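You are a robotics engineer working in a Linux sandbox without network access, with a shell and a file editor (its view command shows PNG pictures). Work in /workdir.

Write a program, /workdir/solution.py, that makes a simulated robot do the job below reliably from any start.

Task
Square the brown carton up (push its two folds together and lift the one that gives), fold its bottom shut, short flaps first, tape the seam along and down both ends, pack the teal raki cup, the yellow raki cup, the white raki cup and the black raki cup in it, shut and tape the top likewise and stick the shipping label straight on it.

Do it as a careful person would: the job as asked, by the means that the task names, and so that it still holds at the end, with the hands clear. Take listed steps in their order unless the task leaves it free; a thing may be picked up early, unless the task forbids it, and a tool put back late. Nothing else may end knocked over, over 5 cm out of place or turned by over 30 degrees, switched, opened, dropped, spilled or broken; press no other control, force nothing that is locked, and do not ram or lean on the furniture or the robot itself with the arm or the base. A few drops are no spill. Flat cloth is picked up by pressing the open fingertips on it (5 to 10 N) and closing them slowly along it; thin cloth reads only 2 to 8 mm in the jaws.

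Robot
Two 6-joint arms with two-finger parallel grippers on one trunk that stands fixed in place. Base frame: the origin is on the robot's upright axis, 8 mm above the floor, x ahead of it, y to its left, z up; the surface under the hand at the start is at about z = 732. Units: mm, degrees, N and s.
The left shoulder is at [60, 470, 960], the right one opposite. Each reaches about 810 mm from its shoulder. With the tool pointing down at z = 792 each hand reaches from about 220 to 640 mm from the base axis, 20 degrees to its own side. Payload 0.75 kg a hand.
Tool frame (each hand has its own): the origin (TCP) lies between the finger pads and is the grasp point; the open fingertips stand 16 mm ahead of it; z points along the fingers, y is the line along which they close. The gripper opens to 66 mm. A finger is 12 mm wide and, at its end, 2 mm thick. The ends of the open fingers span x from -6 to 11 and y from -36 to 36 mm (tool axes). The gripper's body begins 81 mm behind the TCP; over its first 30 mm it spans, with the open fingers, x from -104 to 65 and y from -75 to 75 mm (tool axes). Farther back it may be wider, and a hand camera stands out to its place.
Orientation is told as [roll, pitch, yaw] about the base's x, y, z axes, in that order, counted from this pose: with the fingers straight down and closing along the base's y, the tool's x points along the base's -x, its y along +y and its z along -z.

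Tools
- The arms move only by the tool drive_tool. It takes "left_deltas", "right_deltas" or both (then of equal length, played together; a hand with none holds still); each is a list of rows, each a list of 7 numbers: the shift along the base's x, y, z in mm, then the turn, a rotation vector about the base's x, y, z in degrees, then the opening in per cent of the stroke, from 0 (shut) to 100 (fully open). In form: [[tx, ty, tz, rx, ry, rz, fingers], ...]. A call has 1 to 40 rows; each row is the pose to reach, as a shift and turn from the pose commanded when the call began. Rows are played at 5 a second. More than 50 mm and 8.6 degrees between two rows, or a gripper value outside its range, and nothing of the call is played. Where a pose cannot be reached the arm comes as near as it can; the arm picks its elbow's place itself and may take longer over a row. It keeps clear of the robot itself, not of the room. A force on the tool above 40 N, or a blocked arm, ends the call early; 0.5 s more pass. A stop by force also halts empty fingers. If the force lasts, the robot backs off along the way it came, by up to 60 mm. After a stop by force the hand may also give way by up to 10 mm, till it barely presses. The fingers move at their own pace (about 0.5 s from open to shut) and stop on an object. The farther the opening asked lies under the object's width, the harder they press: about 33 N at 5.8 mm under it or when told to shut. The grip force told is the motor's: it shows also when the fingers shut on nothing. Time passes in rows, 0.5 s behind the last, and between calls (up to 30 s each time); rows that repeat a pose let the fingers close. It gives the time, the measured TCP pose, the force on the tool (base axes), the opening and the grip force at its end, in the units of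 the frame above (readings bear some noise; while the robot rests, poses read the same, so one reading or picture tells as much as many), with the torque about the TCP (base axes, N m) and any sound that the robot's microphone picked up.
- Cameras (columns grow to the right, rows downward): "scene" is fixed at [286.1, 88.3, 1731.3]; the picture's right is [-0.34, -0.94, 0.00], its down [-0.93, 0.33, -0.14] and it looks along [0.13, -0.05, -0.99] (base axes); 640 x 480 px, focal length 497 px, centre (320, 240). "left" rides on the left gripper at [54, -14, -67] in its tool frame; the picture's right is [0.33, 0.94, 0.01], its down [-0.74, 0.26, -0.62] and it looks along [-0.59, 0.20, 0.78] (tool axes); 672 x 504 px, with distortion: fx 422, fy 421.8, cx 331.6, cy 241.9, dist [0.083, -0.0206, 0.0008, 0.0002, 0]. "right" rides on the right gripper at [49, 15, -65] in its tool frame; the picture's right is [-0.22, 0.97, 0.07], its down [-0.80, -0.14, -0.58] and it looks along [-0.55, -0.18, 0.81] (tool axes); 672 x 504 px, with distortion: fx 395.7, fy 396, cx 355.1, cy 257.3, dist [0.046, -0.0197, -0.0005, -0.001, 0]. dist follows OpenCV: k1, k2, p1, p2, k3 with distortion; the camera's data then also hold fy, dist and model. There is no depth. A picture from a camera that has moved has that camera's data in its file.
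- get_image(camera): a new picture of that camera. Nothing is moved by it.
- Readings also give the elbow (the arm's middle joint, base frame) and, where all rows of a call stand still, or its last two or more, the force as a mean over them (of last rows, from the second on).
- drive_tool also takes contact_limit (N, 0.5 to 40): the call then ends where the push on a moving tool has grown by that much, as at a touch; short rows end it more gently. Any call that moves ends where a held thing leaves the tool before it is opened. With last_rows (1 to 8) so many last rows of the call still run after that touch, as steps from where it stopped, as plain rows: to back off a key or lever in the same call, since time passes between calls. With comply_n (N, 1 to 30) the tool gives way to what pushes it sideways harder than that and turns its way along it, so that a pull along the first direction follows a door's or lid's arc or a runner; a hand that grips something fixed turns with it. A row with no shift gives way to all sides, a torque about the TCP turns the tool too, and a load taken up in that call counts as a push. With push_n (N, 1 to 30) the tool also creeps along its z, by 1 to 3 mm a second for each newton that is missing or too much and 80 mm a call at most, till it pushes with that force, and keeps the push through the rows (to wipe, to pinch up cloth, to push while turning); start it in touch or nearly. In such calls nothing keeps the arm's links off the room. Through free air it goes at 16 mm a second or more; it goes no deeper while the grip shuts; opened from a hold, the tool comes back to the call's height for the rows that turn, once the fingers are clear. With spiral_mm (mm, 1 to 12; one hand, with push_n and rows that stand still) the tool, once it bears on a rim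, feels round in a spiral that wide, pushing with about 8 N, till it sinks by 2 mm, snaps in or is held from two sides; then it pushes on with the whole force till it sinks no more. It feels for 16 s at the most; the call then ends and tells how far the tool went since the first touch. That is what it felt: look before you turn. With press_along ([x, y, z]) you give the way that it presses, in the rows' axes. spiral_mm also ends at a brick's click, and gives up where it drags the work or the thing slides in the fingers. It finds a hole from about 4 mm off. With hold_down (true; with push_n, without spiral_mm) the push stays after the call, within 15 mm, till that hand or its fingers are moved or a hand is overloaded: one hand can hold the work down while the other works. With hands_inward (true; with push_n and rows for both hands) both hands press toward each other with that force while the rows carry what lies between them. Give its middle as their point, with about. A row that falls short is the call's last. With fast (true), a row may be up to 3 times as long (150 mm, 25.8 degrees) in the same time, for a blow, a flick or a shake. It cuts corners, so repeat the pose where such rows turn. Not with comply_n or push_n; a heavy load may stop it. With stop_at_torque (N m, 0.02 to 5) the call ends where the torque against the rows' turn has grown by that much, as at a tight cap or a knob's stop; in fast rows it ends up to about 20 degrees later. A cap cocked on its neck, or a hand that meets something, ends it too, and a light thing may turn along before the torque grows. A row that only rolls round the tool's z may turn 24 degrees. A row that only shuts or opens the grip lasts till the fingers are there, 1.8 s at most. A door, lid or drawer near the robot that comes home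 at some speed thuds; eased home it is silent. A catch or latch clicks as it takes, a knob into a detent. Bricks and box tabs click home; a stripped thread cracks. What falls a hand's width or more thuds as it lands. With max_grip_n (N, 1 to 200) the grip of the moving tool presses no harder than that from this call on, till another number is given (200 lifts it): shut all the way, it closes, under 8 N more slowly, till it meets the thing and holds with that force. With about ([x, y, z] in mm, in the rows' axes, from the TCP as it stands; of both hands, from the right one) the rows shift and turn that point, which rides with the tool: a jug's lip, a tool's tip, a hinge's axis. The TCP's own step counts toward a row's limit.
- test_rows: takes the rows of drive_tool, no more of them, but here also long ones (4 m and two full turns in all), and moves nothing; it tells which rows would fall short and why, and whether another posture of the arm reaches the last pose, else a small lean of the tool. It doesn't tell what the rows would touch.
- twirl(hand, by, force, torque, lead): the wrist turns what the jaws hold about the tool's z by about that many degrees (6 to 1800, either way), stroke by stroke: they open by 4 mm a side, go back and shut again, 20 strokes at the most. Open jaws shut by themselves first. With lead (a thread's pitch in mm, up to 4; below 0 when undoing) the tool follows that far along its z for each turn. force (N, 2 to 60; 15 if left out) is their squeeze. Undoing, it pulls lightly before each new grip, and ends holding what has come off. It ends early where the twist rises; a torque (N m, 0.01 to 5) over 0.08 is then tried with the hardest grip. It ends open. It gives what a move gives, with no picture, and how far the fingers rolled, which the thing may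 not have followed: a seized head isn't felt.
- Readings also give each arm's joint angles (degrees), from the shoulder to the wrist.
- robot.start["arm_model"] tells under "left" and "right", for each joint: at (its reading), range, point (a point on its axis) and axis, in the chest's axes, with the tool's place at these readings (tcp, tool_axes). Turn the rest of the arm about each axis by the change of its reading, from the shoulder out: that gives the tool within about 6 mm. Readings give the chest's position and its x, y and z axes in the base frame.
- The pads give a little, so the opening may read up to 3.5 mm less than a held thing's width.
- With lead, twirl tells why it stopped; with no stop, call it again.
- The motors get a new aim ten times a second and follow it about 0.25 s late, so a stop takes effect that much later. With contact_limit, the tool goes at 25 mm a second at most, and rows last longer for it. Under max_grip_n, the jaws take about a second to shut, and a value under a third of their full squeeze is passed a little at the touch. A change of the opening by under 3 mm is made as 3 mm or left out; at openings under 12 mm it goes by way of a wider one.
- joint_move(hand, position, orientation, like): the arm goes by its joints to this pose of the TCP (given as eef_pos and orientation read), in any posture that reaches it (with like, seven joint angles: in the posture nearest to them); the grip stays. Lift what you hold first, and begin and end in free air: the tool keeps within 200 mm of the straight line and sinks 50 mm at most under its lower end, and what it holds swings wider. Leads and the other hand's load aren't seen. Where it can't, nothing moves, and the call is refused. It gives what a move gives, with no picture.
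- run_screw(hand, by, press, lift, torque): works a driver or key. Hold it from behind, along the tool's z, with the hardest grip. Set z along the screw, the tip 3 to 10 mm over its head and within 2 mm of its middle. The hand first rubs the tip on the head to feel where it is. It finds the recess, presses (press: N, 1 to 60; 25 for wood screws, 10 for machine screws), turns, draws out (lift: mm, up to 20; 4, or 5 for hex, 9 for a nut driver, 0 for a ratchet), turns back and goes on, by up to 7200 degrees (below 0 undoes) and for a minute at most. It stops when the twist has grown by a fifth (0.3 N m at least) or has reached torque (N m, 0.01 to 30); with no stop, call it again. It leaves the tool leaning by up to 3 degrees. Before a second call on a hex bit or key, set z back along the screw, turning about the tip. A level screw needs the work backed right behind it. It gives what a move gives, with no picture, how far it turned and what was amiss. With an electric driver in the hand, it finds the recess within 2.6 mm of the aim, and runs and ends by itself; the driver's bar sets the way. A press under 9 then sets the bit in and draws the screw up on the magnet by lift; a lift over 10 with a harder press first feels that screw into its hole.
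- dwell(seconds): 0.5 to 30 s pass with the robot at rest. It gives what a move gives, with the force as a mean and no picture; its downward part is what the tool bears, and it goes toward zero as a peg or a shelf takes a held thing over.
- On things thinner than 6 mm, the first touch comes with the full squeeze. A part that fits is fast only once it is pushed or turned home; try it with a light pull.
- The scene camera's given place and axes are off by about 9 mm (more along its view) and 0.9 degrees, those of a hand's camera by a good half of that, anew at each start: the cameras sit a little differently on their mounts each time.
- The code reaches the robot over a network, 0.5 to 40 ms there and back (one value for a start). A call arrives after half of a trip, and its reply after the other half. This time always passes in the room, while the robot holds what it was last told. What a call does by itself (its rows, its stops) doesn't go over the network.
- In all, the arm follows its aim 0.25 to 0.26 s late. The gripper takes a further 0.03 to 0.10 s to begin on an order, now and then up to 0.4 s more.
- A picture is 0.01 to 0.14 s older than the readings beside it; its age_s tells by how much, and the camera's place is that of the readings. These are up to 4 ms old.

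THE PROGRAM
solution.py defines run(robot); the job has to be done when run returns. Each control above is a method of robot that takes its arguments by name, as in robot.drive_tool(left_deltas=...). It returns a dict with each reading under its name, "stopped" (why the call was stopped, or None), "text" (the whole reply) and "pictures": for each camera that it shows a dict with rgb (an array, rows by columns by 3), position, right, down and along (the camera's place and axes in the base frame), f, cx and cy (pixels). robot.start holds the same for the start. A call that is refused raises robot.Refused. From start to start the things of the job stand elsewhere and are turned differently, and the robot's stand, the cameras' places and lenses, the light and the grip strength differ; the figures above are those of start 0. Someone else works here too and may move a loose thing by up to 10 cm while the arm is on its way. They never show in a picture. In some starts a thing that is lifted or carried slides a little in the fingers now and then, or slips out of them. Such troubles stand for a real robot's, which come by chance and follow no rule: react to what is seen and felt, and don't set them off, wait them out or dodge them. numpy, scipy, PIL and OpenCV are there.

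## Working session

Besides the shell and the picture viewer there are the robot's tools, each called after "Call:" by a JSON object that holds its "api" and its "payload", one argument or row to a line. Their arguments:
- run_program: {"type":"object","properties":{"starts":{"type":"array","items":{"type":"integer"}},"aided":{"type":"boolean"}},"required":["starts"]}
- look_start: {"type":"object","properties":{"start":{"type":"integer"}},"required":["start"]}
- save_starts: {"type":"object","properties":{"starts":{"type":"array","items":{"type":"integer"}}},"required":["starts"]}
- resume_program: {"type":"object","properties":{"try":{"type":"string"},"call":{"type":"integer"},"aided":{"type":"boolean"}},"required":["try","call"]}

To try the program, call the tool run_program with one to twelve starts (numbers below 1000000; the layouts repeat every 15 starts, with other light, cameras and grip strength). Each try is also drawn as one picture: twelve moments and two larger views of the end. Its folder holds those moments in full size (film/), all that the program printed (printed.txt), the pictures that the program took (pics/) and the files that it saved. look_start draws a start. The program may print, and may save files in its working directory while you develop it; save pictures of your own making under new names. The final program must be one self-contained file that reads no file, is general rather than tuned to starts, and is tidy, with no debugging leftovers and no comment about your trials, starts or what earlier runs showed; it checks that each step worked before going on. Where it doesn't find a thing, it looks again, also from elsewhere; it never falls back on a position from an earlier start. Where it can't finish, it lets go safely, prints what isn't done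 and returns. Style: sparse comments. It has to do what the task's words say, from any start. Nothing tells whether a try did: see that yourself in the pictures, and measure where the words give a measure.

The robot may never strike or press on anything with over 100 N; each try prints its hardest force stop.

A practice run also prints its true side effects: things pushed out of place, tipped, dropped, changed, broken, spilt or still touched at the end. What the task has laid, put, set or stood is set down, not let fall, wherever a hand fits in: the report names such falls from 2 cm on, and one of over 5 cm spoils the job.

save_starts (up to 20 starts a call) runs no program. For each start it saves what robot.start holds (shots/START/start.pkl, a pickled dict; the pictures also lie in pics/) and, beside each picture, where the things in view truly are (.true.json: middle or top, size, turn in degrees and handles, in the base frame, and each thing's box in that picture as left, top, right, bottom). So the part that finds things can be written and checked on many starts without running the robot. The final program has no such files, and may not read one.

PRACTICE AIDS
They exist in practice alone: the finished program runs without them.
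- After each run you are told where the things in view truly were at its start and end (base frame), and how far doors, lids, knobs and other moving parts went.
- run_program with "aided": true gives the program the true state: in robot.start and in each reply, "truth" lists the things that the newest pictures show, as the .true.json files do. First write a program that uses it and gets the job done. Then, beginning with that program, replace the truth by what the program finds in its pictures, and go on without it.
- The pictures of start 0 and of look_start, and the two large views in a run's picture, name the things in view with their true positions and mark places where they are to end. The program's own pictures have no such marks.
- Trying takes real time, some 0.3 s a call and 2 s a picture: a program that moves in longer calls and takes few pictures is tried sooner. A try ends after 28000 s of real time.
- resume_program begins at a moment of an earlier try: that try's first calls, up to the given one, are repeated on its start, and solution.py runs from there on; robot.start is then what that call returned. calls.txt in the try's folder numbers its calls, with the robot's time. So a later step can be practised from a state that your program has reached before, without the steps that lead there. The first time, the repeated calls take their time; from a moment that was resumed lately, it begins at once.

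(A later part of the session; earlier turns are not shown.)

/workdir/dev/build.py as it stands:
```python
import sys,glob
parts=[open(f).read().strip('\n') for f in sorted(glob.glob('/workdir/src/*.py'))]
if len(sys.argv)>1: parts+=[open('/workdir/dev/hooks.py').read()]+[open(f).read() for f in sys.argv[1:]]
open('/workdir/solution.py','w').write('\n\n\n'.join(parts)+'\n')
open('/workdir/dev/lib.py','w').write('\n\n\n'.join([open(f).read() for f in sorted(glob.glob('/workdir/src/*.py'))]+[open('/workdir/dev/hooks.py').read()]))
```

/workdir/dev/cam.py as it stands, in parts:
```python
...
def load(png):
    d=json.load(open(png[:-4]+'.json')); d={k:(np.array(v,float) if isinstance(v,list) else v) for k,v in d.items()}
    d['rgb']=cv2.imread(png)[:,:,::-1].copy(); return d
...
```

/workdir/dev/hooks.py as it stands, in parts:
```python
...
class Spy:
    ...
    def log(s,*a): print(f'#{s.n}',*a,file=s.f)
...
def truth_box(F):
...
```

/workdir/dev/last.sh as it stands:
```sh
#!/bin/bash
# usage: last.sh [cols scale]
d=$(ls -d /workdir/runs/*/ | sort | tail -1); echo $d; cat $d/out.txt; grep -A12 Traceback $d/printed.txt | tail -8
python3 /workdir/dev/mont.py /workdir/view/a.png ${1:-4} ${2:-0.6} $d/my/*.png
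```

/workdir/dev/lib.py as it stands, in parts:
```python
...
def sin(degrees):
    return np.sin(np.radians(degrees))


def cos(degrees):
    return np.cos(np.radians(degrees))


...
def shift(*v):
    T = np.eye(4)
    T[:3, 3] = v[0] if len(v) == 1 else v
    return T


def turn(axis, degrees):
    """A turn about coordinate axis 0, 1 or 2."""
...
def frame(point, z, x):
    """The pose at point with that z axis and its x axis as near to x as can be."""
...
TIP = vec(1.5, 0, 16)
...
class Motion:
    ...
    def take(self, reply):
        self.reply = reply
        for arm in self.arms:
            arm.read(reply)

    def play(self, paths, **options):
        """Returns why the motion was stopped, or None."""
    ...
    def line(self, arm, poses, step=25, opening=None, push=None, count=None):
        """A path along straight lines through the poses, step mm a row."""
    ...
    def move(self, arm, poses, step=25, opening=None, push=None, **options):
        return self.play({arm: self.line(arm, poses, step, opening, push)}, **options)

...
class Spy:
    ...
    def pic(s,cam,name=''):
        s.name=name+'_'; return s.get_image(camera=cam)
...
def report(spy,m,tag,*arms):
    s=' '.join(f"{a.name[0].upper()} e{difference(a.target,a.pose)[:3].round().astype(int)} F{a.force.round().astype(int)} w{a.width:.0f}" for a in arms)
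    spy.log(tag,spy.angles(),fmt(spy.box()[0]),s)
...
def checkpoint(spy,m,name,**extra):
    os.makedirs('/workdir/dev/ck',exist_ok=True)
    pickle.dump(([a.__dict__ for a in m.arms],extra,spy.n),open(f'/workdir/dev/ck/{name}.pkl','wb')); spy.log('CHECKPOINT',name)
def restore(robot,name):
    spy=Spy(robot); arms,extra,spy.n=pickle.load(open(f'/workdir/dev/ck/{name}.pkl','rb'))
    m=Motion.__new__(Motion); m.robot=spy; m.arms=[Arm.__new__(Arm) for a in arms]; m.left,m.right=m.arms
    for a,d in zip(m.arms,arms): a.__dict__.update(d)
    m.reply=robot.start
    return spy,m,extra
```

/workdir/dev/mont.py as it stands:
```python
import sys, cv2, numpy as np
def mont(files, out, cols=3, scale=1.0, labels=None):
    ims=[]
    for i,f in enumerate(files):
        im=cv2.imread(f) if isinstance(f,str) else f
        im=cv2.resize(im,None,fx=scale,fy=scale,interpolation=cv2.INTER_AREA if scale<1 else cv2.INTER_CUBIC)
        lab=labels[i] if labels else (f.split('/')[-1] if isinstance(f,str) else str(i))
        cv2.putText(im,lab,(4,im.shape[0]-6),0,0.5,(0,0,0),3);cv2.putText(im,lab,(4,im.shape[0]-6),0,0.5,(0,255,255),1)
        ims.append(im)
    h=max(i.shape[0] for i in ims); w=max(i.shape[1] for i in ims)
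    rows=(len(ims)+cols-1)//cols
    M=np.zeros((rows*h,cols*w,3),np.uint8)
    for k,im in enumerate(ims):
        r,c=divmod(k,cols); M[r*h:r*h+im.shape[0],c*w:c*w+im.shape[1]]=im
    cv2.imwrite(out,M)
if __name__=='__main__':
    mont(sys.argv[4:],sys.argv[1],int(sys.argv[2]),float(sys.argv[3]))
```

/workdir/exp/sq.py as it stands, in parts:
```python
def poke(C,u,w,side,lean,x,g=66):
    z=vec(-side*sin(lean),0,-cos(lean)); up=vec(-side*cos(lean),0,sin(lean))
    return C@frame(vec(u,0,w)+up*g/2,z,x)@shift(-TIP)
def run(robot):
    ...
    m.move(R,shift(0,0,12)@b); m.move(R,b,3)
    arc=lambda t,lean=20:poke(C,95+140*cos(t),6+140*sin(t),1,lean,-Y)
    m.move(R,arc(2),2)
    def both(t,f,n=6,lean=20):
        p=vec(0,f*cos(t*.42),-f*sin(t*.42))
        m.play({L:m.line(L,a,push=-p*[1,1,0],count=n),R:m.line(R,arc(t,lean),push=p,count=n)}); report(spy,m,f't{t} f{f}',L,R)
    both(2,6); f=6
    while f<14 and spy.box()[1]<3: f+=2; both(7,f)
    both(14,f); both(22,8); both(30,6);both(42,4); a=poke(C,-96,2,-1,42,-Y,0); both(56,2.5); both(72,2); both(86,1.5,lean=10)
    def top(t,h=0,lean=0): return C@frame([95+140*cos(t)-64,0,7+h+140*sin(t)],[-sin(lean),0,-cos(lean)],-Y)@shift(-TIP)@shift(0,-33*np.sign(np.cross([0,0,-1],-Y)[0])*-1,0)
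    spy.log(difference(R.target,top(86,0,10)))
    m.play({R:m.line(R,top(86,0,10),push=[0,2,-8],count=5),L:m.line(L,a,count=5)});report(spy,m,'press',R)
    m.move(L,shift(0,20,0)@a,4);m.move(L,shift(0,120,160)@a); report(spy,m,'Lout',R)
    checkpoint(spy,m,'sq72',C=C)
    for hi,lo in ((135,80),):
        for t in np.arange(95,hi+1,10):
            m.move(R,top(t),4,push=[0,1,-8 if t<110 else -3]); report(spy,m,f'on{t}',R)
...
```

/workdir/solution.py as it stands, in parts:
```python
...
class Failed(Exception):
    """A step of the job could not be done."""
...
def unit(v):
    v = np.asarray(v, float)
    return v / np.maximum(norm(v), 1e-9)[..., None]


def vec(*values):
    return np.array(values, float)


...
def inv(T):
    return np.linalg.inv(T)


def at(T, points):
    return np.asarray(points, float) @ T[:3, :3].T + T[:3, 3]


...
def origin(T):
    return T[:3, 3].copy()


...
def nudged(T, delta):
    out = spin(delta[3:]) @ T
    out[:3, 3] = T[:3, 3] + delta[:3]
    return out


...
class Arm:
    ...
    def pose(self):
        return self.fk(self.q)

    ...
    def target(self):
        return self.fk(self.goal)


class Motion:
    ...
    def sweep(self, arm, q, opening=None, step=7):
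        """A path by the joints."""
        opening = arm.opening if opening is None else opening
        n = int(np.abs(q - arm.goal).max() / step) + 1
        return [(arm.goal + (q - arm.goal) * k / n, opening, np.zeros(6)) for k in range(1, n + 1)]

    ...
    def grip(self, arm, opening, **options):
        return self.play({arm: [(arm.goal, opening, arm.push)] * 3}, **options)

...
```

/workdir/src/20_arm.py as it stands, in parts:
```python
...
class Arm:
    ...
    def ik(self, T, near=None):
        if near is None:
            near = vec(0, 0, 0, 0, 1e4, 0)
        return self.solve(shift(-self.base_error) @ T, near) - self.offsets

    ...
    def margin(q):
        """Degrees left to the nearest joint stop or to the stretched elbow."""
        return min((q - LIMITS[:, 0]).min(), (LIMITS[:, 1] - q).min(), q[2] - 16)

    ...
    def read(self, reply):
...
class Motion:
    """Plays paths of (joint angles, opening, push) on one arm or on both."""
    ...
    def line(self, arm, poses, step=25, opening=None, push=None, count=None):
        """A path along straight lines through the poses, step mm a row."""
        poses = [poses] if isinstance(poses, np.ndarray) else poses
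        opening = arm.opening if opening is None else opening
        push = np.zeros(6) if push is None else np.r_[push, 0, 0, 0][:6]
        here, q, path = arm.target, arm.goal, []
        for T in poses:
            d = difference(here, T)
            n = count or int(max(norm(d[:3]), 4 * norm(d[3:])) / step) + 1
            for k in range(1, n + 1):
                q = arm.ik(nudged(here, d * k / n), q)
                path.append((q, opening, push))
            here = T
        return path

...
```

Call:
{"api": "resume_program", "payload": {
  "try": "022_start7",
  "call": 30,
  "aided": true
}}

```text
start 7: the program ran to its end; ended at 142 s after 22 calls; force stops 0; side effects: pk carton right is still touched; pk carton back is still touched; picture: runs/023_start7/film.png
truly, at the start (base frame, mm): brown carton middle [472.0, 71.0, 751.0], turned -90.0 degrees; teal raki cup middle [374.0, -305.0, 774.0], turned -58.0 degrees; brown carton inside top [432.0, 71.0, 823.0], turned -90.0 degrees; yellow raki cup middle [446.0, -394.0, 774.0], turned 70.0 degrees; white raki cup middle [393.0, -216.0, 774.0], turned 126.0 degrees; black raki cup middle [278.0, -176.0, 774.0], turned 14.0 degrees; shipping label middle [570.0, -307.0, 825.0], turned -116.0 degrees; brown carton left bottom flap middle [394.0, 96.0, 758.0], turned to 0.0 degrees (shut 90.0, open 0.0); brown carton front bottom flap middle [390.0, 70.0, 751.0], turned to 0.0 degrees (shut 90.0, open 0.0); brown carton back bottom flap middle [391.0, -69.0, 760.0], turned to 0.0 degrees (shut 90.0, open 0.0); brown carton left wall middle [472.0, 96.0, 758.0], turned to 2.0 degrees (shut 90.0, open 0.0); brown carton back wall middle [473.0, -69.0, 760.0], turned to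 178.0 degrees (shut 90.0, open 0.0); label feeder middle [594.0, -319.0, 787.0], turned -116.0 degrees; brown carton right wall middle [473.0, -94.0, 754.0], turned to 2.0 degrees (shut 90.0, open 0.0); brown carton left top flap middle [549.0, 97.0, 758.0], turned to 0.0 degrees (shut 90.0, open 0.0); brown carton front top flap middle [553.0, 71.0, 751.0], turned to 0.0 degrees (shut 90.0, open 0.0)
truly, at the end (base frame, mm): teal raki cup middle [374.0, -305.0, 774.0], turned -58.0 degrees; brown carton inside top [458.0, 62.0, 823.0], turned -99.0 degrees; yellow raki cup middle [446.0, -394.0, 774.0], turned 70.0 degrees; white raki cup middle [393.0, -216.0, 774.0], turned 126.0 degrees; black raki cup middle [278.0, -176.0, 774.0], turned 14.0 degrees; shipping label middle [570.0, -307.0, 825.0], turned -116.0 degrees; brown carton back wall middle [495.0, 48.0, 895.0], turned to 93.3 degrees (shut 90.0, open 0.0); brown carton left bottom flap middle [437.0, 144.0, 822.0], turned to 26.3 degrees (shut 90.0, open 0.0); brown carton right wall middle [480.0, -44.0, 823.0], turned to 86.7 degrees (shut 90.0, open 0.0); brown carton back bottom flap middle [415.0, 61.0, 895.0], turned to 0.0 degrees (shut 90.0, open 0.0); brown carton back top flap middle [576.0, 34.0, 895.0], turned to 0.0 degrees (shut 90.0, open 0.0); brown carton right bottom flap middle [404.0, -31.0, 823.0], turned to -0.0 degrees (shut 90.0, open 0.0); brown carton right top flap middle [556.0, -57.0, 823.0], turned to -0.0 degrees (shut 90.0, open 0.0); brown carton front bottom flap middle [416.0, 69.0, 751.0], turned to 0.0 degrees (shut 90.0, open 0.0); brown carton left wall middle [512.0, 147.0, 823.0], turned to 86.7 degrees (shut 90.0, open 0.0); brown carton left top flap middle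 [588.0, 134.0, 823.0], turned to 0.0 degrees (shut 90.0, open 0.0)
truly, parts that move: brown carton left bottom flap turns from 90 (shut) to 0 (open) degrees: 0 at the start, 0 to 56.4 on the way, 26.3 at the end; brown carton front bottom flap turns from 90 (shut) to 0 (open) degrees: 0 at the start, -5.2 to 0.1 on the way, 0 at the end; brown carton back bottom flap turns from 90 (shut) to 0 (open) degrees: 0 at the start, 0 to 0 on the way, 0 at the end; brown carton left wall turns from 90 (shut) to 0 (open) degrees: 2 at the start, 2 to 86.7 on the way, 86.7 at the end; brown carton back wall turns from 90 (shut) to 0 (open) degrees: 178 at the start, 93.3 to 178 on the way, 93.3 at the end; brown carton right wall turns from 90 (shut) to 0 (open) degrees: 2 at the start, 2 to 86.7 on the way, 86.7 at the end; brown carton left top flap turns from 90 (shut) to 0 (open) degrees: 0 at the start, 0 to 0 on the way, 0 at the end; brown carton front top flap turns from 90 (shut) to 0 (open) degrees: 0 at the start, 0 to 1.4 on the way, 1.3 at the end
```

```bash
cd /workdir && dev/last.sh 4 0.6 2>/dev/null| sed 's/ top.\{16\}//'
```

```text
/workdir/runs/023_start7/
#30 [ 40.7   2.1 154.2   5.6 -53.   -1.8]
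#33 at wall  84  84  96 bot LRFB   0   ?   0   0 [469  71 750][  0   0 -90] L e[0 1 0] F[1 1 1] w0
#35 in30 wall  84  84  96 bot LRFB  26  -0   0   0 [469  72 750][  0   0 -90] L e[ 0  6 -4] F[-2  5  2] w0
#36 out wall  84  84  96 bot LRFB  10  -0   0   0 [469  72 750][  0   0 -90] L e[ 0 -1  1] F[ 0 -2 -2] w0
#37 in60 wall  81  81  99 bot LRFB  43  -0  -5   0 [476  69 752][ -2   0 -91] L e[-1  7 -2] F[-9 11  7] w0
#38 out wall  85  85  95 bot LRFB  38  -0  -0   0 [476  69 753][  0   2 -91] L e[ 0 -2  3] F[ 0 -1 -2] w0
#39 in60 wall  82  82  98 bot LRFB  42  -0  -4   0 [479  68 751][ -2   0 -92] L e[-4  6 -5] F[-9 10  4] w0
#40 out wall  85  85  95 bot LRFB  39  -0  -0   0 [479  68 753][  0   2 -92] L e[ 0 -2  3] F[ 0 -1 -1] w0
#42 in60 wall  83  83  97 bot LRFB  45  -0  -3   0 [481  67 752][ -1   1 -93] L e[-2  3 -4] F[-3  4  3] w0
#43 out wall  86  86  94 bot LRFB  42  -0  -0   0 [480  67 752][  0   1 -93] L e[ 0 -1  1] F[ 1 -2 -2] w0
#44 in90 wall  87  87  93 bot LRFB  56  -0  -0   0 [498  54 750][  0   0 -99] L e[-2  4 -4] F[-5  5  2] w0
#46 out wall  87  87  93 bot LRFB  26   ?   0   0 [497  54 750][  0   0 -99] L e[-1 -2  1] F[ 1 -1 -2] w0
#47 in105 wall  87  87  93 bot LRFB  26   ?   0   0 [497  54 750][  0   0 -99] L e[-4 -2 -2] F[-2  0  1] w0
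#48 out wall  87  87  93 bot LRFB  26   ?   0   0 [497  55 750][  0   0 -99] L e[-1 -2  1] F[ 0 -1 -2] w0
#49 in105 wall  87  87  93 bot LRFB  26   ?   0   0 [497  55 750][  0   0 -99] L e[-3 -2 -1] F[-2  0  1] w0
#50 out wall  87  87  93 bot LRFB  26   ?   0   0 [497  55 750][   0    0 -100] L e[-1 -2  1] F[ 0 -2 -2] w0
```

```bash
cd /workdir && cat > exp/over.py <<'E'
def run(robot):
    spy,m,e=restore(robot,'sq72'); L,R=m.arms; C=shift(469,71,749.7)@turn(2,-90)
    def top(t,h=0,lean=0): return C@frame([95+140*cos(t)-64,0,7+h+140*sin(t)],[-sin(lean),0,-cos(lean)],-Y)@shift(-TIP)@shift(0,-33,0)
    a=C@frame([-97,0,40],[sin(65),0,-cos(65)],-X)@shift(-TIP)
    m.move(L,shift(0,40,40)@a,opening=50); m.move(L,a,5); report(spy,m,'stop',L,R); spy.pic('right'); spy.pic('left')
    for t in (90,96,102):
        m.play({L:m.line(L,shift(0,-40*cos(t)+3,0)@a,push=[0,-2,0],count=5),R:m.line(R,top(t,6,10),push=[0,3,-8],count=5)}); report(spy,m,f'on{t}',L,R)
    spy.pic('right')
    m.move(L,shift(0,170,120)@a); report(spy,m,'Lout',R)
    checkpoint(spy,m,'sq102',C=C)
    for t in np.arange(110,141,10):
        m.move(R,top(t,2,5),4,push=[0,0,-5]); report(spy,m,f'on{t}',R)
    spy.pic('right'); spy.pic('left')
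    for t in np.arange(132,85,-8):
        m.move(R,top(t,4,5),4); report(spy,m,f'back{t}',R)
    m.move(R,top(t,30),2); report(spy,m,'free',R)
    m.take(spy.dwell(seconds=30)); report(spy,m,'dwell')
E
python3 dev/build.py exp/over.py
```

```text
(no output)
```

Call:
{"api": "resume_program", "payload": {
  "try": "022_start7",
  "call": 30,
  "aided": true
}}

```text
start 7: the program ran to its end; ended at 145 s after 23 calls; force stops 0; side effects: none; picture: runs/024_start7/film.png
truly, at the start (base frame, mm): brown carton middle [472.0, 71.0, 751.0], turned -90.0 degrees; teal raki cup middle [374.0, -305.0, 774.0], turned -58.0 degrees; brown carton inside top [432.0, 71.0, 823.0], turned -90.0 degrees; yellow raki cup middle [446.0, -394.0, 774.0], turned 70.0 degrees; white raki cup middle [393.0, -216.0, 774.0], turned 126.0 degrees; black raki cup middle [278.0, -176.0, 774.0], turned 14.0 degrees; shipping label middle [570.0, -307.0, 825.0], turned -116.0 degrees; brown carton left bottom flap middle [394.0, 96.0, 758.0], turned to 0.0 degrees (shut 90.0, open 0.0); brown carton front bottom flap middle [390.0, 70.0, 751.0], turned to 0.0 degrees (shut 90.0, open 0.0); brown carton back bottom flap middle [391.0, -69.0, 760.0], turned to 0.0 degrees (shut 90.0, open 0.0); brown carton left wall middle [472.0, 96.0, 758.0], turned to 2.0 degrees (shut 90.0, open 0.0); brown carton back wall middle [473.0, -69.0, 760.0], turned to 178.0 degrees (shut 90.0, open 0.0); label feeder middle [594.0, -319.0, 787.0], turned -116.0 degrees; brown carton right wall middle [473.0, -94.0, 754.0], turned to 2.0 degrees (shut 90.0, open 0.0); brown carton left top flap middle [549.0, 97.0, 758.0], turned to 0.0 degrees (shut 90.0, open 0.0); brown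 carton front top flap middle [553.0, 71.0, 751.0], turned to 0.0 degrees (shut 90.0, open 0.0)
truly, at the end (base frame, mm): teal raki cup middle [374.0, -305.0, 774.0], turned -58.0 degrees; brown carton inside top [423.0, 111.0, 823.0], turned -97.0 degrees; yellow raki cup middle [446.0, -394.0, 774.0], turned 70.0 degrees; white raki cup middle [393.0, -216.0, 774.0], turned 126.0 degrees; black raki cup middle [278.0, -176.0, 774.0], turned 14.0 degrees; shipping label middle [570.0, -307.0, 825.0], turned -116.0 degrees; brown carton back wall middle [452.0, 19.0, 865.0], turned to 128.7 degrees (shut 90.0, open 0.0); brown carton back bottom flap middle [371.0, 29.0, 865.0], turned to 0.0 degrees (shut 90.0, open 0.0); brown carton back top flap middle [532.0, 10.0, 865.0], turned to 0.0 degrees (shut 90.0, open 0.0); brown carton right wall middle [445.0, -33.0, 807.0], turned to 51.3 degrees (shut 90.0, open 0.0); brown carton right bottom flap middle [369.0, -24.0, 807.0], turned to 0.2 degrees (shut 90.0, open 0.0); brown carton right top flap middle [522.0, -42.0, 807.0], turned to -0.0 degrees (shut 90.0, open 0.0); red tape gun middle [519.0, 394.0, 779.0], turned 14.0 degrees; brown carton left wall middle [468.0, 159.0, 809.0], turned to 51.3 degrees (shut 90.0, open 0.0); brown carton left bottom flap middle [391.0, 168.0, 809.0], turned to -0.1 degrees (shut 90.0, open 0.0); brown carton front bottom flap middle [381.0, 116.0, 752.0], turned to 1.1 degrees (shut 90.0, open 0.0)
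truly, parts that move: brown carton left bottom flap turns from 90 (shut) to 0 (open) degrees: 0 at the start, -0.1 to 0 on the way, -0.1 at the end; brown carton front bottom flap turns from 90 (shut) to 0 (open) degrees: 0 at the start, 0 to 5.7 on the way, 1.1 at the end; brown carton back bottom flap turns from 90 (shut) to 0 (open) degrees: 0 at the start, 0 to 0 on the way, 0 at the end; brown carton left wall turns from 90 (shut) to 0 (open) degrees: 2 at the start, 2 to 100.2 on the way, 51.3 at the end; brown carton back wall turns from 90 (shut) to 0 (open) degrees: 178 at the start, 79.8 to 178 on the way, 128.7 at the end; brown carton right wall turns from 90 (shut) to 0 (open) degrees: 2 at the start, 2 to 100.2 on the way, 51.3 at the end; brown carton left top flap turns from 90 (shut) to 0 (open) degrees: 0 at the start, 0 to 0 on the way, 0 at the end; brown carton front top flap turns from 90 (shut) to 0 (open) degrees: 0 at the start, 0 to 0.1 on the way, 0.1 at the end
```

```bash
cd /workdir && dev/last.sh 5 0.5 2>/dev/null| sed 's/ bot LRFB.*top.\{16\}//'
```

```text
/workdir/runs/024_start7/
#32 stop wall  84  84  96 [469  71 750][  0   0 -90] L e[ 0  1 -1] F[-3  1  1] w50 R e[-1  3  9] F[ 0 -2 14] w66
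#35 on90 wall  84  84  96 [469  71 750][  1   0 -90] L e[-3 -3  0] F[ 0  1 -1] w50 R e[ 4 -3  5] F[ 4 -2  8] w66
#36 on96 wall  86  86  94 [469  71 751][  1   0 -90] L e[-4 -5  1] F[ 2  0 -2] w50 R e[10 -5  9] F[ 3 -3 13] w66
#37 on102 wall  89  89  91 [469  71 752][  2   0 -90] L e[-5 -7  1] F[ 2 -1 -2] w50 R e[12 -5 15] F[ 4 -2 16] w66
#39 Lout wall  89  89  91 [468  71 752][  3   0 -91] R e[11 -5 15] F[ 4 -3 16] w66
#39 CHECKPOINT sq102
#40 on110 wall  82  82  98 [468  72 751][  2   0 -91] R e[ 28 -18  22] F[ 4 -4 18] w66
#41 on120 wall  85  85  95 [467  72 751][  2   0 -91] R e[ 35 -20  36] F[ 6 -4 24] w66
#42 on130 wall  93  93  87 [466  72 753][  5   0 -91] R e[ 32 -12  53] F[ 6 -2 30] w65
#43 on140 wall 100 100  80 [465  72 755][  6   0 -92] R e[34 -3 69] F[ 6  2 34] w64
#46 back132 wall  96  96  84 [464  71 754][  6   0 -92] R e[28 -5 55] F[ 5  0 20] w65
#47 back124 wall  93  93  87 [464  71 754][  6   0 -92] R e[23 -7 43] F[ 4 -1 14] w66
#48 back116 wall  90  90  90 [464  71 754][  6   0 -92] R e[17 -6 32] F[3 0 9] w66
#49 back108 wall  87  87  93 [464  71 754][  5   0 -92] R e[12 -4 22] F[2 0 7] w66
#50 back100 wall  84  84  96 [464  71 753][  4   0 -92] R e[ 7 -2 13] F[ 2 -1  2] w66
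#51 back92 wall  51  51 129 [462 106 750][  0   0 -97] R e[0 1 4] F[ 1  1 -1] w66
#52 free wall  51  51 129 [462 106 750][  0   0 -97] R e[ 0 -1  6] F[-1 -1 -1] w66
#53 dwell wall  51  51 129 [462 106 750][  0   0 -97] 
```

View /workdir/view/a.png

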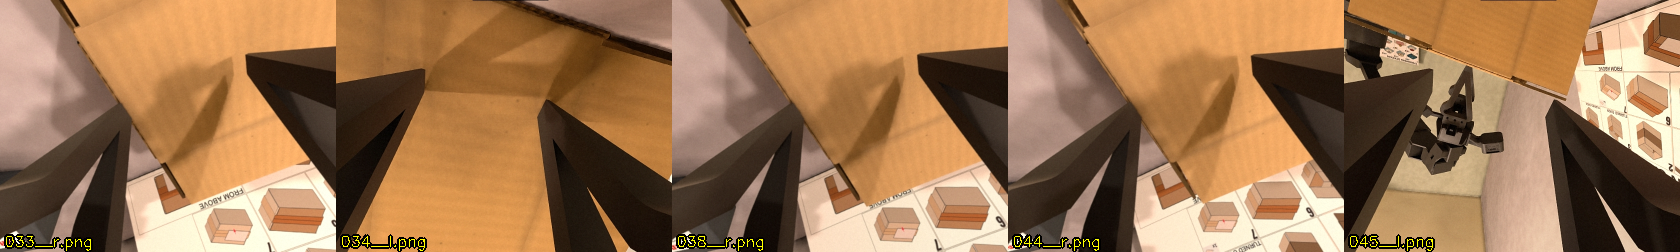

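View /workdir/runs/024_start7/film.png

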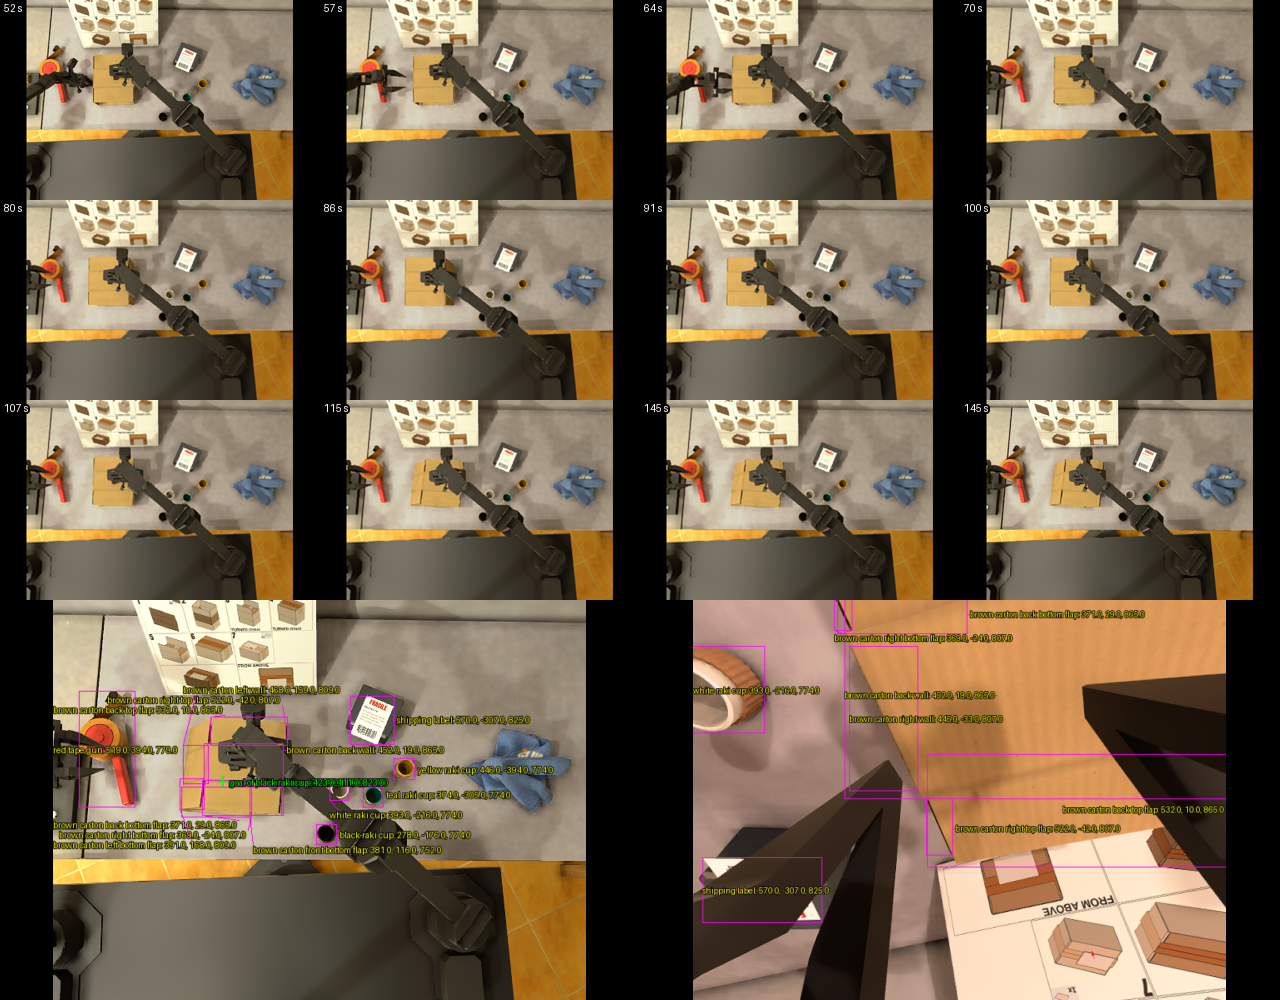

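```bash
cd /workdir && python3 - <<'E'
s=open('src/20_arm.py').read()
s=s.replace('''                q = arm.ik(nudged(here, d * k / n), q)
''','''                q = arm.ik(nudged(here, d * k / n), q)
                if arm.margin(q) < 0:
                    raise Failed(f"the {arm.name} hand cannot reach {origin(T).round()} {q.round()}")
''')
open('src/20_arm.py','w').write(s)
s=open('exp/sq.py').read()
s=s[:s.index("    both(14,f)")]
s+='''    both(14,f); both(22,8); both(30,6,lean=25);both(42,4,lean=30); a=poke(C,-96,2,-1,44,-Y,0); both(56,3,lean=35); both(72,3,lean=35)
    def top(t,h=0,lean=35,tilt=0): return C@shift(95+140*cos(t),0,4+h+140*sin(t))@turn(0,tilt)@poke(np.eye(4),0,0,1,lean,-Y)
    for t in (80,88,95):
        m.play({R:m.line(R,top(t,tilt=10),push=[0,3,-6],count=5),L:m.line(L,shift(0,0,t-75)@a,push=[0,-2,0],count=5)});report(spy,m,f'press{t}',L,R)
    m.move(L,shift(0,20,20)@a,4);m.move(L,shift(0,170,160)@a); report(spy,m,'Lout',R)
    checkpoint(spy,m,'sq95',C=C)
    for t in np.arange(105,146,10):
        m.move(R,top(t,tilt=20,lean=40),4,push=[0,1,-6]); report(spy,m,f'on{t}',R)
    spy.pic('right')
    for t in np.arange(137,80,-8):
        m.move(R,top(t,2,tilt=20,lean=40),4); report(spy,m,f'back{t}',R)
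    m.move(R,top(t,30,tilt=20,lean=40),2); report(spy,m,'free',R)
    checkpoint(spy,m,'sq',C=C)
    m.take(spy.dwell(seconds=30)); report(spy,m,'dwell')
'''
open('exp/sq.py','w').write(s)
E
python3 dev/build.py exp/sq.py; cat > dev/dry.py <<'E'
# dry run of solution.py against a fake robot that follows commands exactly (reach checks only)
import sys; sys.path.insert(0,'/workdir'); import os,pickle; os.chdir('/tmp')
import solution as S
class Fake:
    Refused=Exception
    def __init__(s): s.start=pickle.load(open('/workdir/shots/7/start.pkl','rb')); s.start.update(stopped=None,text='')
    def __getattr__(s,n): return lambda **k:s.start
S.Motion.take=lambda m,r:(setattr(m,'reply',r),[setattr(a,'q',a.goal) for a in m.arms])
S.run(Fake()); print('dry ok')
E
python3 dev/dry.py 2>&1 | tail -3
```

```text
dry ok
```

Call:
{"api": "run_program", "payload": {
  "starts": [7],
  "aided": true
}}

```text
start 7: the program ran to its end; ended at 114 s after 47 calls; force stops 0; side effects: none; picture: runs/025_start7/film.png
truly, at the start (base frame, mm): brown carton middle [472.0, 71.0, 751.0], turned -90.0 degrees; teal raki cup middle [374.0, -305.0, 774.0], turned -58.0 degrees; brown carton inside top [432.0, 71.0, 823.0], turned -90.0 degrees; yellow raki cup middle [446.0, -394.0, 774.0], turned 70.0 degrees; white raki cup middle [393.0, -216.0, 774.0], turned 126.0 degrees; black raki cup middle [278.0, -176.0, 774.0], turned 14.0 degrees; shipping label middle [570.0, -307.0, 825.0], turned -116.0 degrees; brown carton left bottom flap middle [394.0, 96.0, 758.0], turned to 0.0 degrees (shut 90.0, open 0.0); brown carton front bottom flap middle [390.0, 70.0, 751.0], turned to 0.0 degrees (shut 90.0, open 0.0); brown carton back bottom flap middle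 [391.0, -69.0, 760.0], turned to 0.0 degrees (shut 90.0, open 0.0); brown carton left wall middle [472.0, 96.0, 758.0], turned to 2.0 degrees (shut 90.0, open 0.0); brown carton back wall middle [473.0, -69.0, 760.0], turned to 178.0 degrees (shut 90.0, open 0.0); label feeder middle [594.0, -319.0, 787.0], turned -116.0 degrees; brown carton right wall middle [473.0, -94.0, 754.0], turned to 2.0 degrees (shut 90.0, open 0.0); brown carton left top flap middle [549.0, 97.0, 758.0], turned to 0.0 degrees (shut 90.0, open 0.0); brown carton front top flap middle [553.0, 71.0, 751.0], turned to 0.0 degrees (shut 90.0, open 0.0)
truly, at the end (base frame, mm): brown carton middle [483.0, 78.0, 751.0], turned -90.0 degrees; yellow raki cup middle [446.0, -394.0, 774.0], turned 70.0 degrees; black raki cup middle [278.0, -176.0, 774.0], turned 14.0 degrees; shipping label middle [570.0, -307.0, 825.0], turned -116.0 degrees; brown carton back wall middle [483.0, 53.0, 893.0], turned to 100.3 degrees (shut 90.0, open 0.0); brown carton back bottom flap middle [402.0, 53.0, 893.0], turned to 0.0 degrees (shut 90.0, open 0.0); brown carton right wall middle [484.0, -31.0, 822.0], turned to 79.7 degrees (shut 90.0, open 0.0); brown carton right bottom flap middle [406.0, -31.0, 822.0], turned to -0.0 degrees (shut 90.0, open 0.0); brown carton back top flap middle [565.0, 53.0, 893.0], turned to 0.0 degrees (shut 90.0, open 0.0); brown carton right top flap middle [561.0, -31.0, 822.0], turned to -0.0 degrees (shut 90.0, open 0.0); red tape gun middle [521.0, 393.0, 779.0], turned 14.0 degrees; brown carton left wall middle [483.0, 162.0, 823.0], turned to 79.7 degrees (shut 90.0, open 0.0); brown carton left bottom flap middle [406.0, 162.0, 823.0], turned to 0.0 degrees (shut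 90.0, open 0.0); brown carton left top flap middle [561.0, 162.0, 823.0], turned to 0.0 degrees (shut 90.0, open 0.0); brown carton front bottom flap middle [402.0, 78.0, 751.0], turned to 0.0 degrees (shut 90.0, open 0.0); clay leaf middle [432.0, 534.0, 778.0], turned -92.0 degrees
truly, parts that move: brown carton left bottom flap turns from 90 (shut) to 0 (open) degrees: 0 at the start, 0 to 0 on the way, 0 at the end; brown carton front bottom flap turns from 90 (shut) to 0 (open) degrees: 0 at the start, 0 to 0 on the way, 0 at the end; brown carton back bottom flap turns from 90 (shut) to 0 (open) degrees: 0 at the start, 0 to 0 on the way, 0 at the end; brown carton left wall turns from 90 (shut) to 0 (open) degrees: 2 at the start, 2 to 135 on the way, 79.7 at the end; brown carton back wall turns from 90 (shut) to 0 (open) degrees: 178 at the start, 45 to 178 on the way, 100.3 at the end; brown carton right wall turns from 90 (shut) to 0 (open) degrees: 2 at the start, 2 to 135 on the way, 79.7 at the end; brown carton left top flap turns from 90 (shut) to 0 (open) degrees: 0 at the start, 0 to 0 on the way, 0 at the end; brown carton front top flap turns from 90 (shut) to 0 (open) degrees: 0 at the start, 0 to 0.1 on the way, 0.1 at the end
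```

```bash
cd /workdir && dev/last.sh 4 0.6 2>/dev/null| sed 's/ bot LRFB.*top.\{16\}//' | tail -n +14
```

```text
#24 t42 f4 wall  43  43 137 [472  69 750][  0   0 -90] L e[ 0 -2 -1] F[-1  5 -1] w0 R e[-2  1 -1] F[ 0 -4  1] w66
#25 t56 f3 wall  58  58 122 [470  70 750][  0   0 -89] L e[-3 -1 -2] F[0 4 1] w0 R e[-3  3  0] F[ 1 -2 -1] w66
#26 t72 f3 wall  74  74 106 [470  69 750][  0   0 -89] L e[-3 -1 -2] F[0 4 1] w0 R e[-3  2 -1] F[-3 -5  2] w66
#27 press80 wall  83  83  97 [470  70 752][  0   2 -89] L e[-3  0 -3] F[ 2  0 -4] w0 R e[-4  3  1] F[ 2 -1  6] w66
#28 press88 wall  96  96  84 [470  70 757][  0   4 -89] L e[-2 -1 -2] F[ 3  2 -4] w0 R e[-8  7  1] F[-3 -4  6] w65
#29 press95 wall 102 102  78 [472  69 761][  0   7 -90] L e[ 0  2 -2] F[ 2  4 -3] w0 R e[-1 -1  1] F[-2 -6  7] w66
#31 Lout wall 100 100  80 [472  70 750][  0   0 -90] R e[-13   9   0] F[-3 -2  5] w65
#31 CHECKPOINT sq95
#32 on105 wall 109 109  71 [473  70 750][  0   0 -89] R e[-10   8   0] F[0 3 4] w65
#33 on115 wall 119 119  61 [474  71 750][  0   0 -89] R e[-11   7  -1] F[-3  0  5] w65
#34 on125 wall 129 129  51 [474  70 750][  0   0 -89] R e[-11   6  -3] F[-2 -1  4] w65
#35 on135 wall 135 135  45 [481  73 750][  0   0 -89] R e[-3  1  4] F[-4 -6  8] w65
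#36 on145 wall 135 135  45 [492  89 750][  0   0 -90] R e[ 7  1 22] F[-4 -8 16] w65
#38 back137 wall 134 134  46 [484  78 750][  0   0 -90] R e[-1  2  7] F[3 3 1] w66
#39 back129 wall 127 127  53 [483  78 750][  0   0 -90] R e[-1  3  5] F[3 4 2] w66
#40 back121 wall 119 119  61 [483  78 750][  0   0 -90] R e[-1  3  4] F[3 4 2] w66
#41 back113 wall 111 111  69 [484  78 750][  0   0 -90] R e[-1  1  3] F[2 3 1] w66
#42 back105 wall 103 103  77 [483  78 750][  0   0 -90] R e[-1  2  3] F[3 3 1] w66
#43 back97 wall  95  95  85 [483  78 750][  0   0 -90] R e[0 1 2] F[2 2 1] w66
#44 back89 wall  86  86  94 [483  78 750][  0   0 -90] R e[0 0 1] F[3 2 0] w66
#45 back81 wall  80  80 100 [483  78 750][  0   0 -90] R e[-1  1  0] F[ 3  2 -1] w66
#46 free wall  80  80 100 [483  78 750][  0   0 -90] R e[ 0 -1 -2] F[ 0 -1 -2] w66
#46 CHECKPOINT sq
#47 dwell wall  80  80 100 [483  78 750][  0   0 -90] 
```

```bash
cd /workdir
python3 - <<'E'
import json
for s in range(15):
    T=json.load(open(f'/workdir/shots/{s}/pics/000_scene.true.json'))['things']
    print(s,[(t['name'][:6],t['size']) for t in T if t['name'] in('brown carton','brown carton inside','teal raki cup','label feeder','shipping label')])
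E
cat > src/40_carton.py <<'E'
# ------------------------------------------------------------------ carton

LENGTH, WIDTH, CARD, FLAP = 190.0, 140.0, 3.5, 70.8
HALF_HEIGHT = 47.5
FRONT, RIGHT, BACK, LEFT = range(4)
BOTTOM, TOP = -1, 1


class Carton:
    """Its frame lies in the middle: x toward the right wall, y toward the top, z toward the back wall."""

    def __init__(self, pose, shear):
        self.pose = pose
        self.shear = shear
        self.folds = {(end, side): 0.0 for end in (BOTTOM, TOP) for side in range(4)}

    def corner(self, index):
        slant = WIDTH / 2 * vec(cos(self.shear), 0, sin(self.shear))
        return (-1, 1, 1, -1)[index % 4] * LENGTH / 2 * X + (-1, -1, 1, 1)[index % 4] * slant

    def wall(self, side):
        """The frame in the middle of a wall's card: z outward, y toward the bottom."""
        a, b = self.corner(side), self.corner(side + 1)
        return self.pose @ frame((a + b) / 2, np.cross(Y, b - a), b - a) @ shift(0, 0, CARD / 2)

    def flap(self, end, side, fold=None):
        """The frame in the middle of a flap's crease: z outward, y toward its free edge."""
        fold = self.folds[end, side] if fold is None else fold
        crease = 41.7 if side % 2 else 45.7
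        return self.wall(side) @ turn(2, 90 + 90 * end) @ shift(0, crease, 0) @ turn(0, -fold)
E
cat >> dev/hooks.py <<'E'
NAMES=['front','right','back','left']
def true_carton(F):
    T,th=truth_box(F)
    if T is None: return None
    c=Carton(T@shift(70*cos(th),0,3.5+70*sin(th)),th)
    for (e,s) in c.folds:
        k=f"{NAMES[s]} {'top' if e>0 else 'bottom'} flap"
        if k in F: c.folds[e,s]=F[k]['now']
    return c
def aim(point,head,pitch,roll=0,tip=TIP):
    return shift(point)@turn(2,head)@turn(1,90+pitch)@turn(2,roll)@shift(-np.asarray(tip,float))
E
cat > exp/stand.py <<'E'
def run(robot):
    spy,m,e=restore(robot,'sq'); L,R=m.arms; c=true_carton(spy.fresh); zt=749.7
    m.move(R,[shift(0,-40,80)@R.target,aim([400,-300,1000],30,60)])
    F=c.flap(BOTTOM,BACK,-12); u=c.pose[:3,0]
    z=unit(F[:3,1]*-1+u); T=frame(at(F,[0,56,0]),z,np.cross(z,F[:3,2]))
    if abs(L.ik(T)[5])>abs(L.ik(T@turn(2,180))[5]): T=T@turn(2,180)
    pre=T@shift(0,0,-50); q=L.ik(shift(0,0,60)@pre,vec(0,0,0,0,-60,0)); spy.log(q)
    m.move(L,shift(0,0,100)@L.target); m.play({L:m.sweep(L,q,40)}); m.move(L,[pre,T],10); m.grip(L,0); report(spy,m,'grip',L); spy.pic('left')
    rel=inv(c.pose)@T; P=[]
    for a in (0,20,40,60,80,100,108):
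        P.append(shift(0,0,min(20+a*2,85))@shift(-a*.4,-a*.2,0)@c.pose@turn(0,-a)@rel)
    for p in P:
        m.move(L,p,10); report(spy,m,'turn',L); spy.log(L.q)
    for h in (15,30,40,45):
        m.move(L,shift(0,0,-h)@p,5); report(spy,m,'down',L)
    m.grip(L,30); m.move(L,L.target@shift(0,0,-80),10); report(spy,m,'off',L);spy.pic('left'); spy.pic('scene')
    checkpoint(spy,m,'stand')
E
python3 dev/build.py exp/stand.py
cat > dev/dry.py <<'E'
# dry run of solution.py against a fake robot that follows commands exactly (reach checks only)
import sys; sys.path.insert(0,'/workdir'); import os,pickle; os.chdir('/tmp')
import solution as S
from solution import *
class Fake:
    Refused=Exception
    def __init__(s): s.start=pickle.load(open('/workdir/shots/7/start.pkl','rb')); s.start.update(stopped=None,text='')
    def __getattr__(s,n): return lambda **k:s.start
S.Motion.take=lambda m,r:(setattr(m,'reply',r),[setattr(a,'q',a.goal) for a in m.arms])
S.checkpoint=lambda *a,**k:0; S.report=lambda *a:0
if len(sys.argv)>1: S.true_carton=lambda F:eval(sys.argv[1])
try: S.run(Fake()); print('dry ok')
finally: print(open('out.txt').read())
E
python3 dev/dry.py "Carton(shift(483,66,822)@turn(2,-90),80)" 2>&1 | tail -22
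```

```text
0 [('teal r', [48.0, 46.0, 50.0]), ('brown ', [178.0, 128.0]), ('shippi', [76.0, 114.0, 0.0])]
1 [('teal r', [47.0, 44.0, 49.0]), ('brown ', [178.0, 128.0]), ('shippi', [76.0, 114.0, 0.0]), ('label ', [120.0, 118.0, 75.0])]
2 [('teal r', [49.0, 46.0, 51.0]), ('brown ', [178.0, 128.0]), ('shippi', [76.0, 114.0, 0.0])]
3 [('teal r', [49.0, 46.0, 51.0]), ('brown ', [178.0, 128.0]), ('shippi', [76.0, 114.0, 0.0]), ('label ', [120.0, 118.0, 75.0])]
4 [('brown ', [190.0, 91.0, 4.0]), ('teal r', [49.0, 46.0, 51.0]), ('brown ', [178.0, 128.0]), ('shippi', [76.0, 114.0, 0.0])]
5 [('teal r', [48.0, 46.0, 50.0]), ('brown ', [178.0, 128.0]), ('shippi', [76.0, 114.0, 0.0]), ('label ', [120.0, 118.0, 75.0])]
6 [('brown ', [190.0, 91.0, 4.0]), ('teal r', [50.0, 47.0, 52.0]), ('brown ', [178.0, 128.0]), ('shippi', [76.0, 114.0, 0.0]), ('label ', [120.0, 118.0, 75.0])]
7 [('brown ', [190.0, 91.0, 4.0]), ('teal r', [47.0, 45.0, 49.0]), ('brown ', [178.0, 128.0]), ('shippi', [76.0, 114.0, 0.0]), ('label ', [120.0, 118.0, 75.0])]
8 [('teal r', [50.0, 47.0, 52.0]), ('brown ', [178.0, 128.0]), ('shippi', [76.0, 114.0, 0.0]), ('label ', [120.0, 118.0, 75.0])]
9 [('brown ', [190.0, 91.0, 4.0]), ('teal r', [48.0, 45.0, 50.0]), ('brown ', [178.0, 128.0]), ('shippi', [76.0, 114.0, 0.0])]
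10 [('brown ', [190.0, 91.0, 4.0]), ('teal r', [47.0, 45.0, 49.0]), ('brown ', [178.0, 128.0]), ('shippi', [76.0, 114.0, 0.0]), ('label ', [120.0, 118.0, 75.0])]
11 [('brown ', [190.0, 91.0, 4.0]), ('teal r', [48.0, 46.0, 50.0]), ('brown ', [178.0, 128.0]), ('shippi', [76.0, 114.0, 0.0]), ('label ', [120.0, 118.0, 75.0])]
12 [('teal r', [47.0, 44.0, 49.0]), ('brown ', [178.0, 128.0]), ('shippi', [76.0, 114.0, 0.0]), ('label ', [120.0, 118.0, 75.0])]
13 [('brown ', [190.0, 91.0, 4.0]), ('teal r', [49.0, 47.0, 51.0]), ('brown ', [178.0, 128.0]), ('shippi', [76.0, 114.0, 0.0])]
14 [('teal r', [47.0, 45.0, 50.0]), ('brown ', [178.0, 128.0]), ('shippi', [76.0, 114.0, 0.0]), ('label ', [120.0, 118.0, 75.0])]
#54 >> 
#54 [ 55.7  23.2 126.   17.5 -53.  -89.6]
#55 >> 
#55 [ 50.1  10.2 115.4   8.9 -15.3 -71.9]
#56 >> 
#56 [  43.    11.6   96.7 -139.5  -21.3   87.8]
#57 >> 
#57 [  36.5   22.5   75.7 -140.   -47.2  101.6]

Traceback (most recent call last):
  File "/workdir/dev/dry.py", line 12, in <module>
    try: S.run(Fake()); print('dry ok')
         ~~~~~^^^^^^^^
  File "/workdir/solution.py", line 480, in run
    m.move(L,p,10); report(spy,m,'turn',L); spy.log(L.q)
    ~~~~~~^^^^^^^^
  File "/workdir/solution.py", line 283, in move
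    return self.play({arm: self.line(arm, poses, step, opening, push)}, **options)
                           ~~~~~~~~~^^^^^^^^^^^^^^^^^^^^^^^^^^^^^^^^^
  File "/workdir/solution.py", line 271, in line
    raise Failed(f"the {arm.name} hand cannot reach {origin(T).round()} {q.round()}")
solution.Failed: the left hand cannot reach [542.  34. 992.] [  29.   62.   11. -132.  -92.  133.]
```

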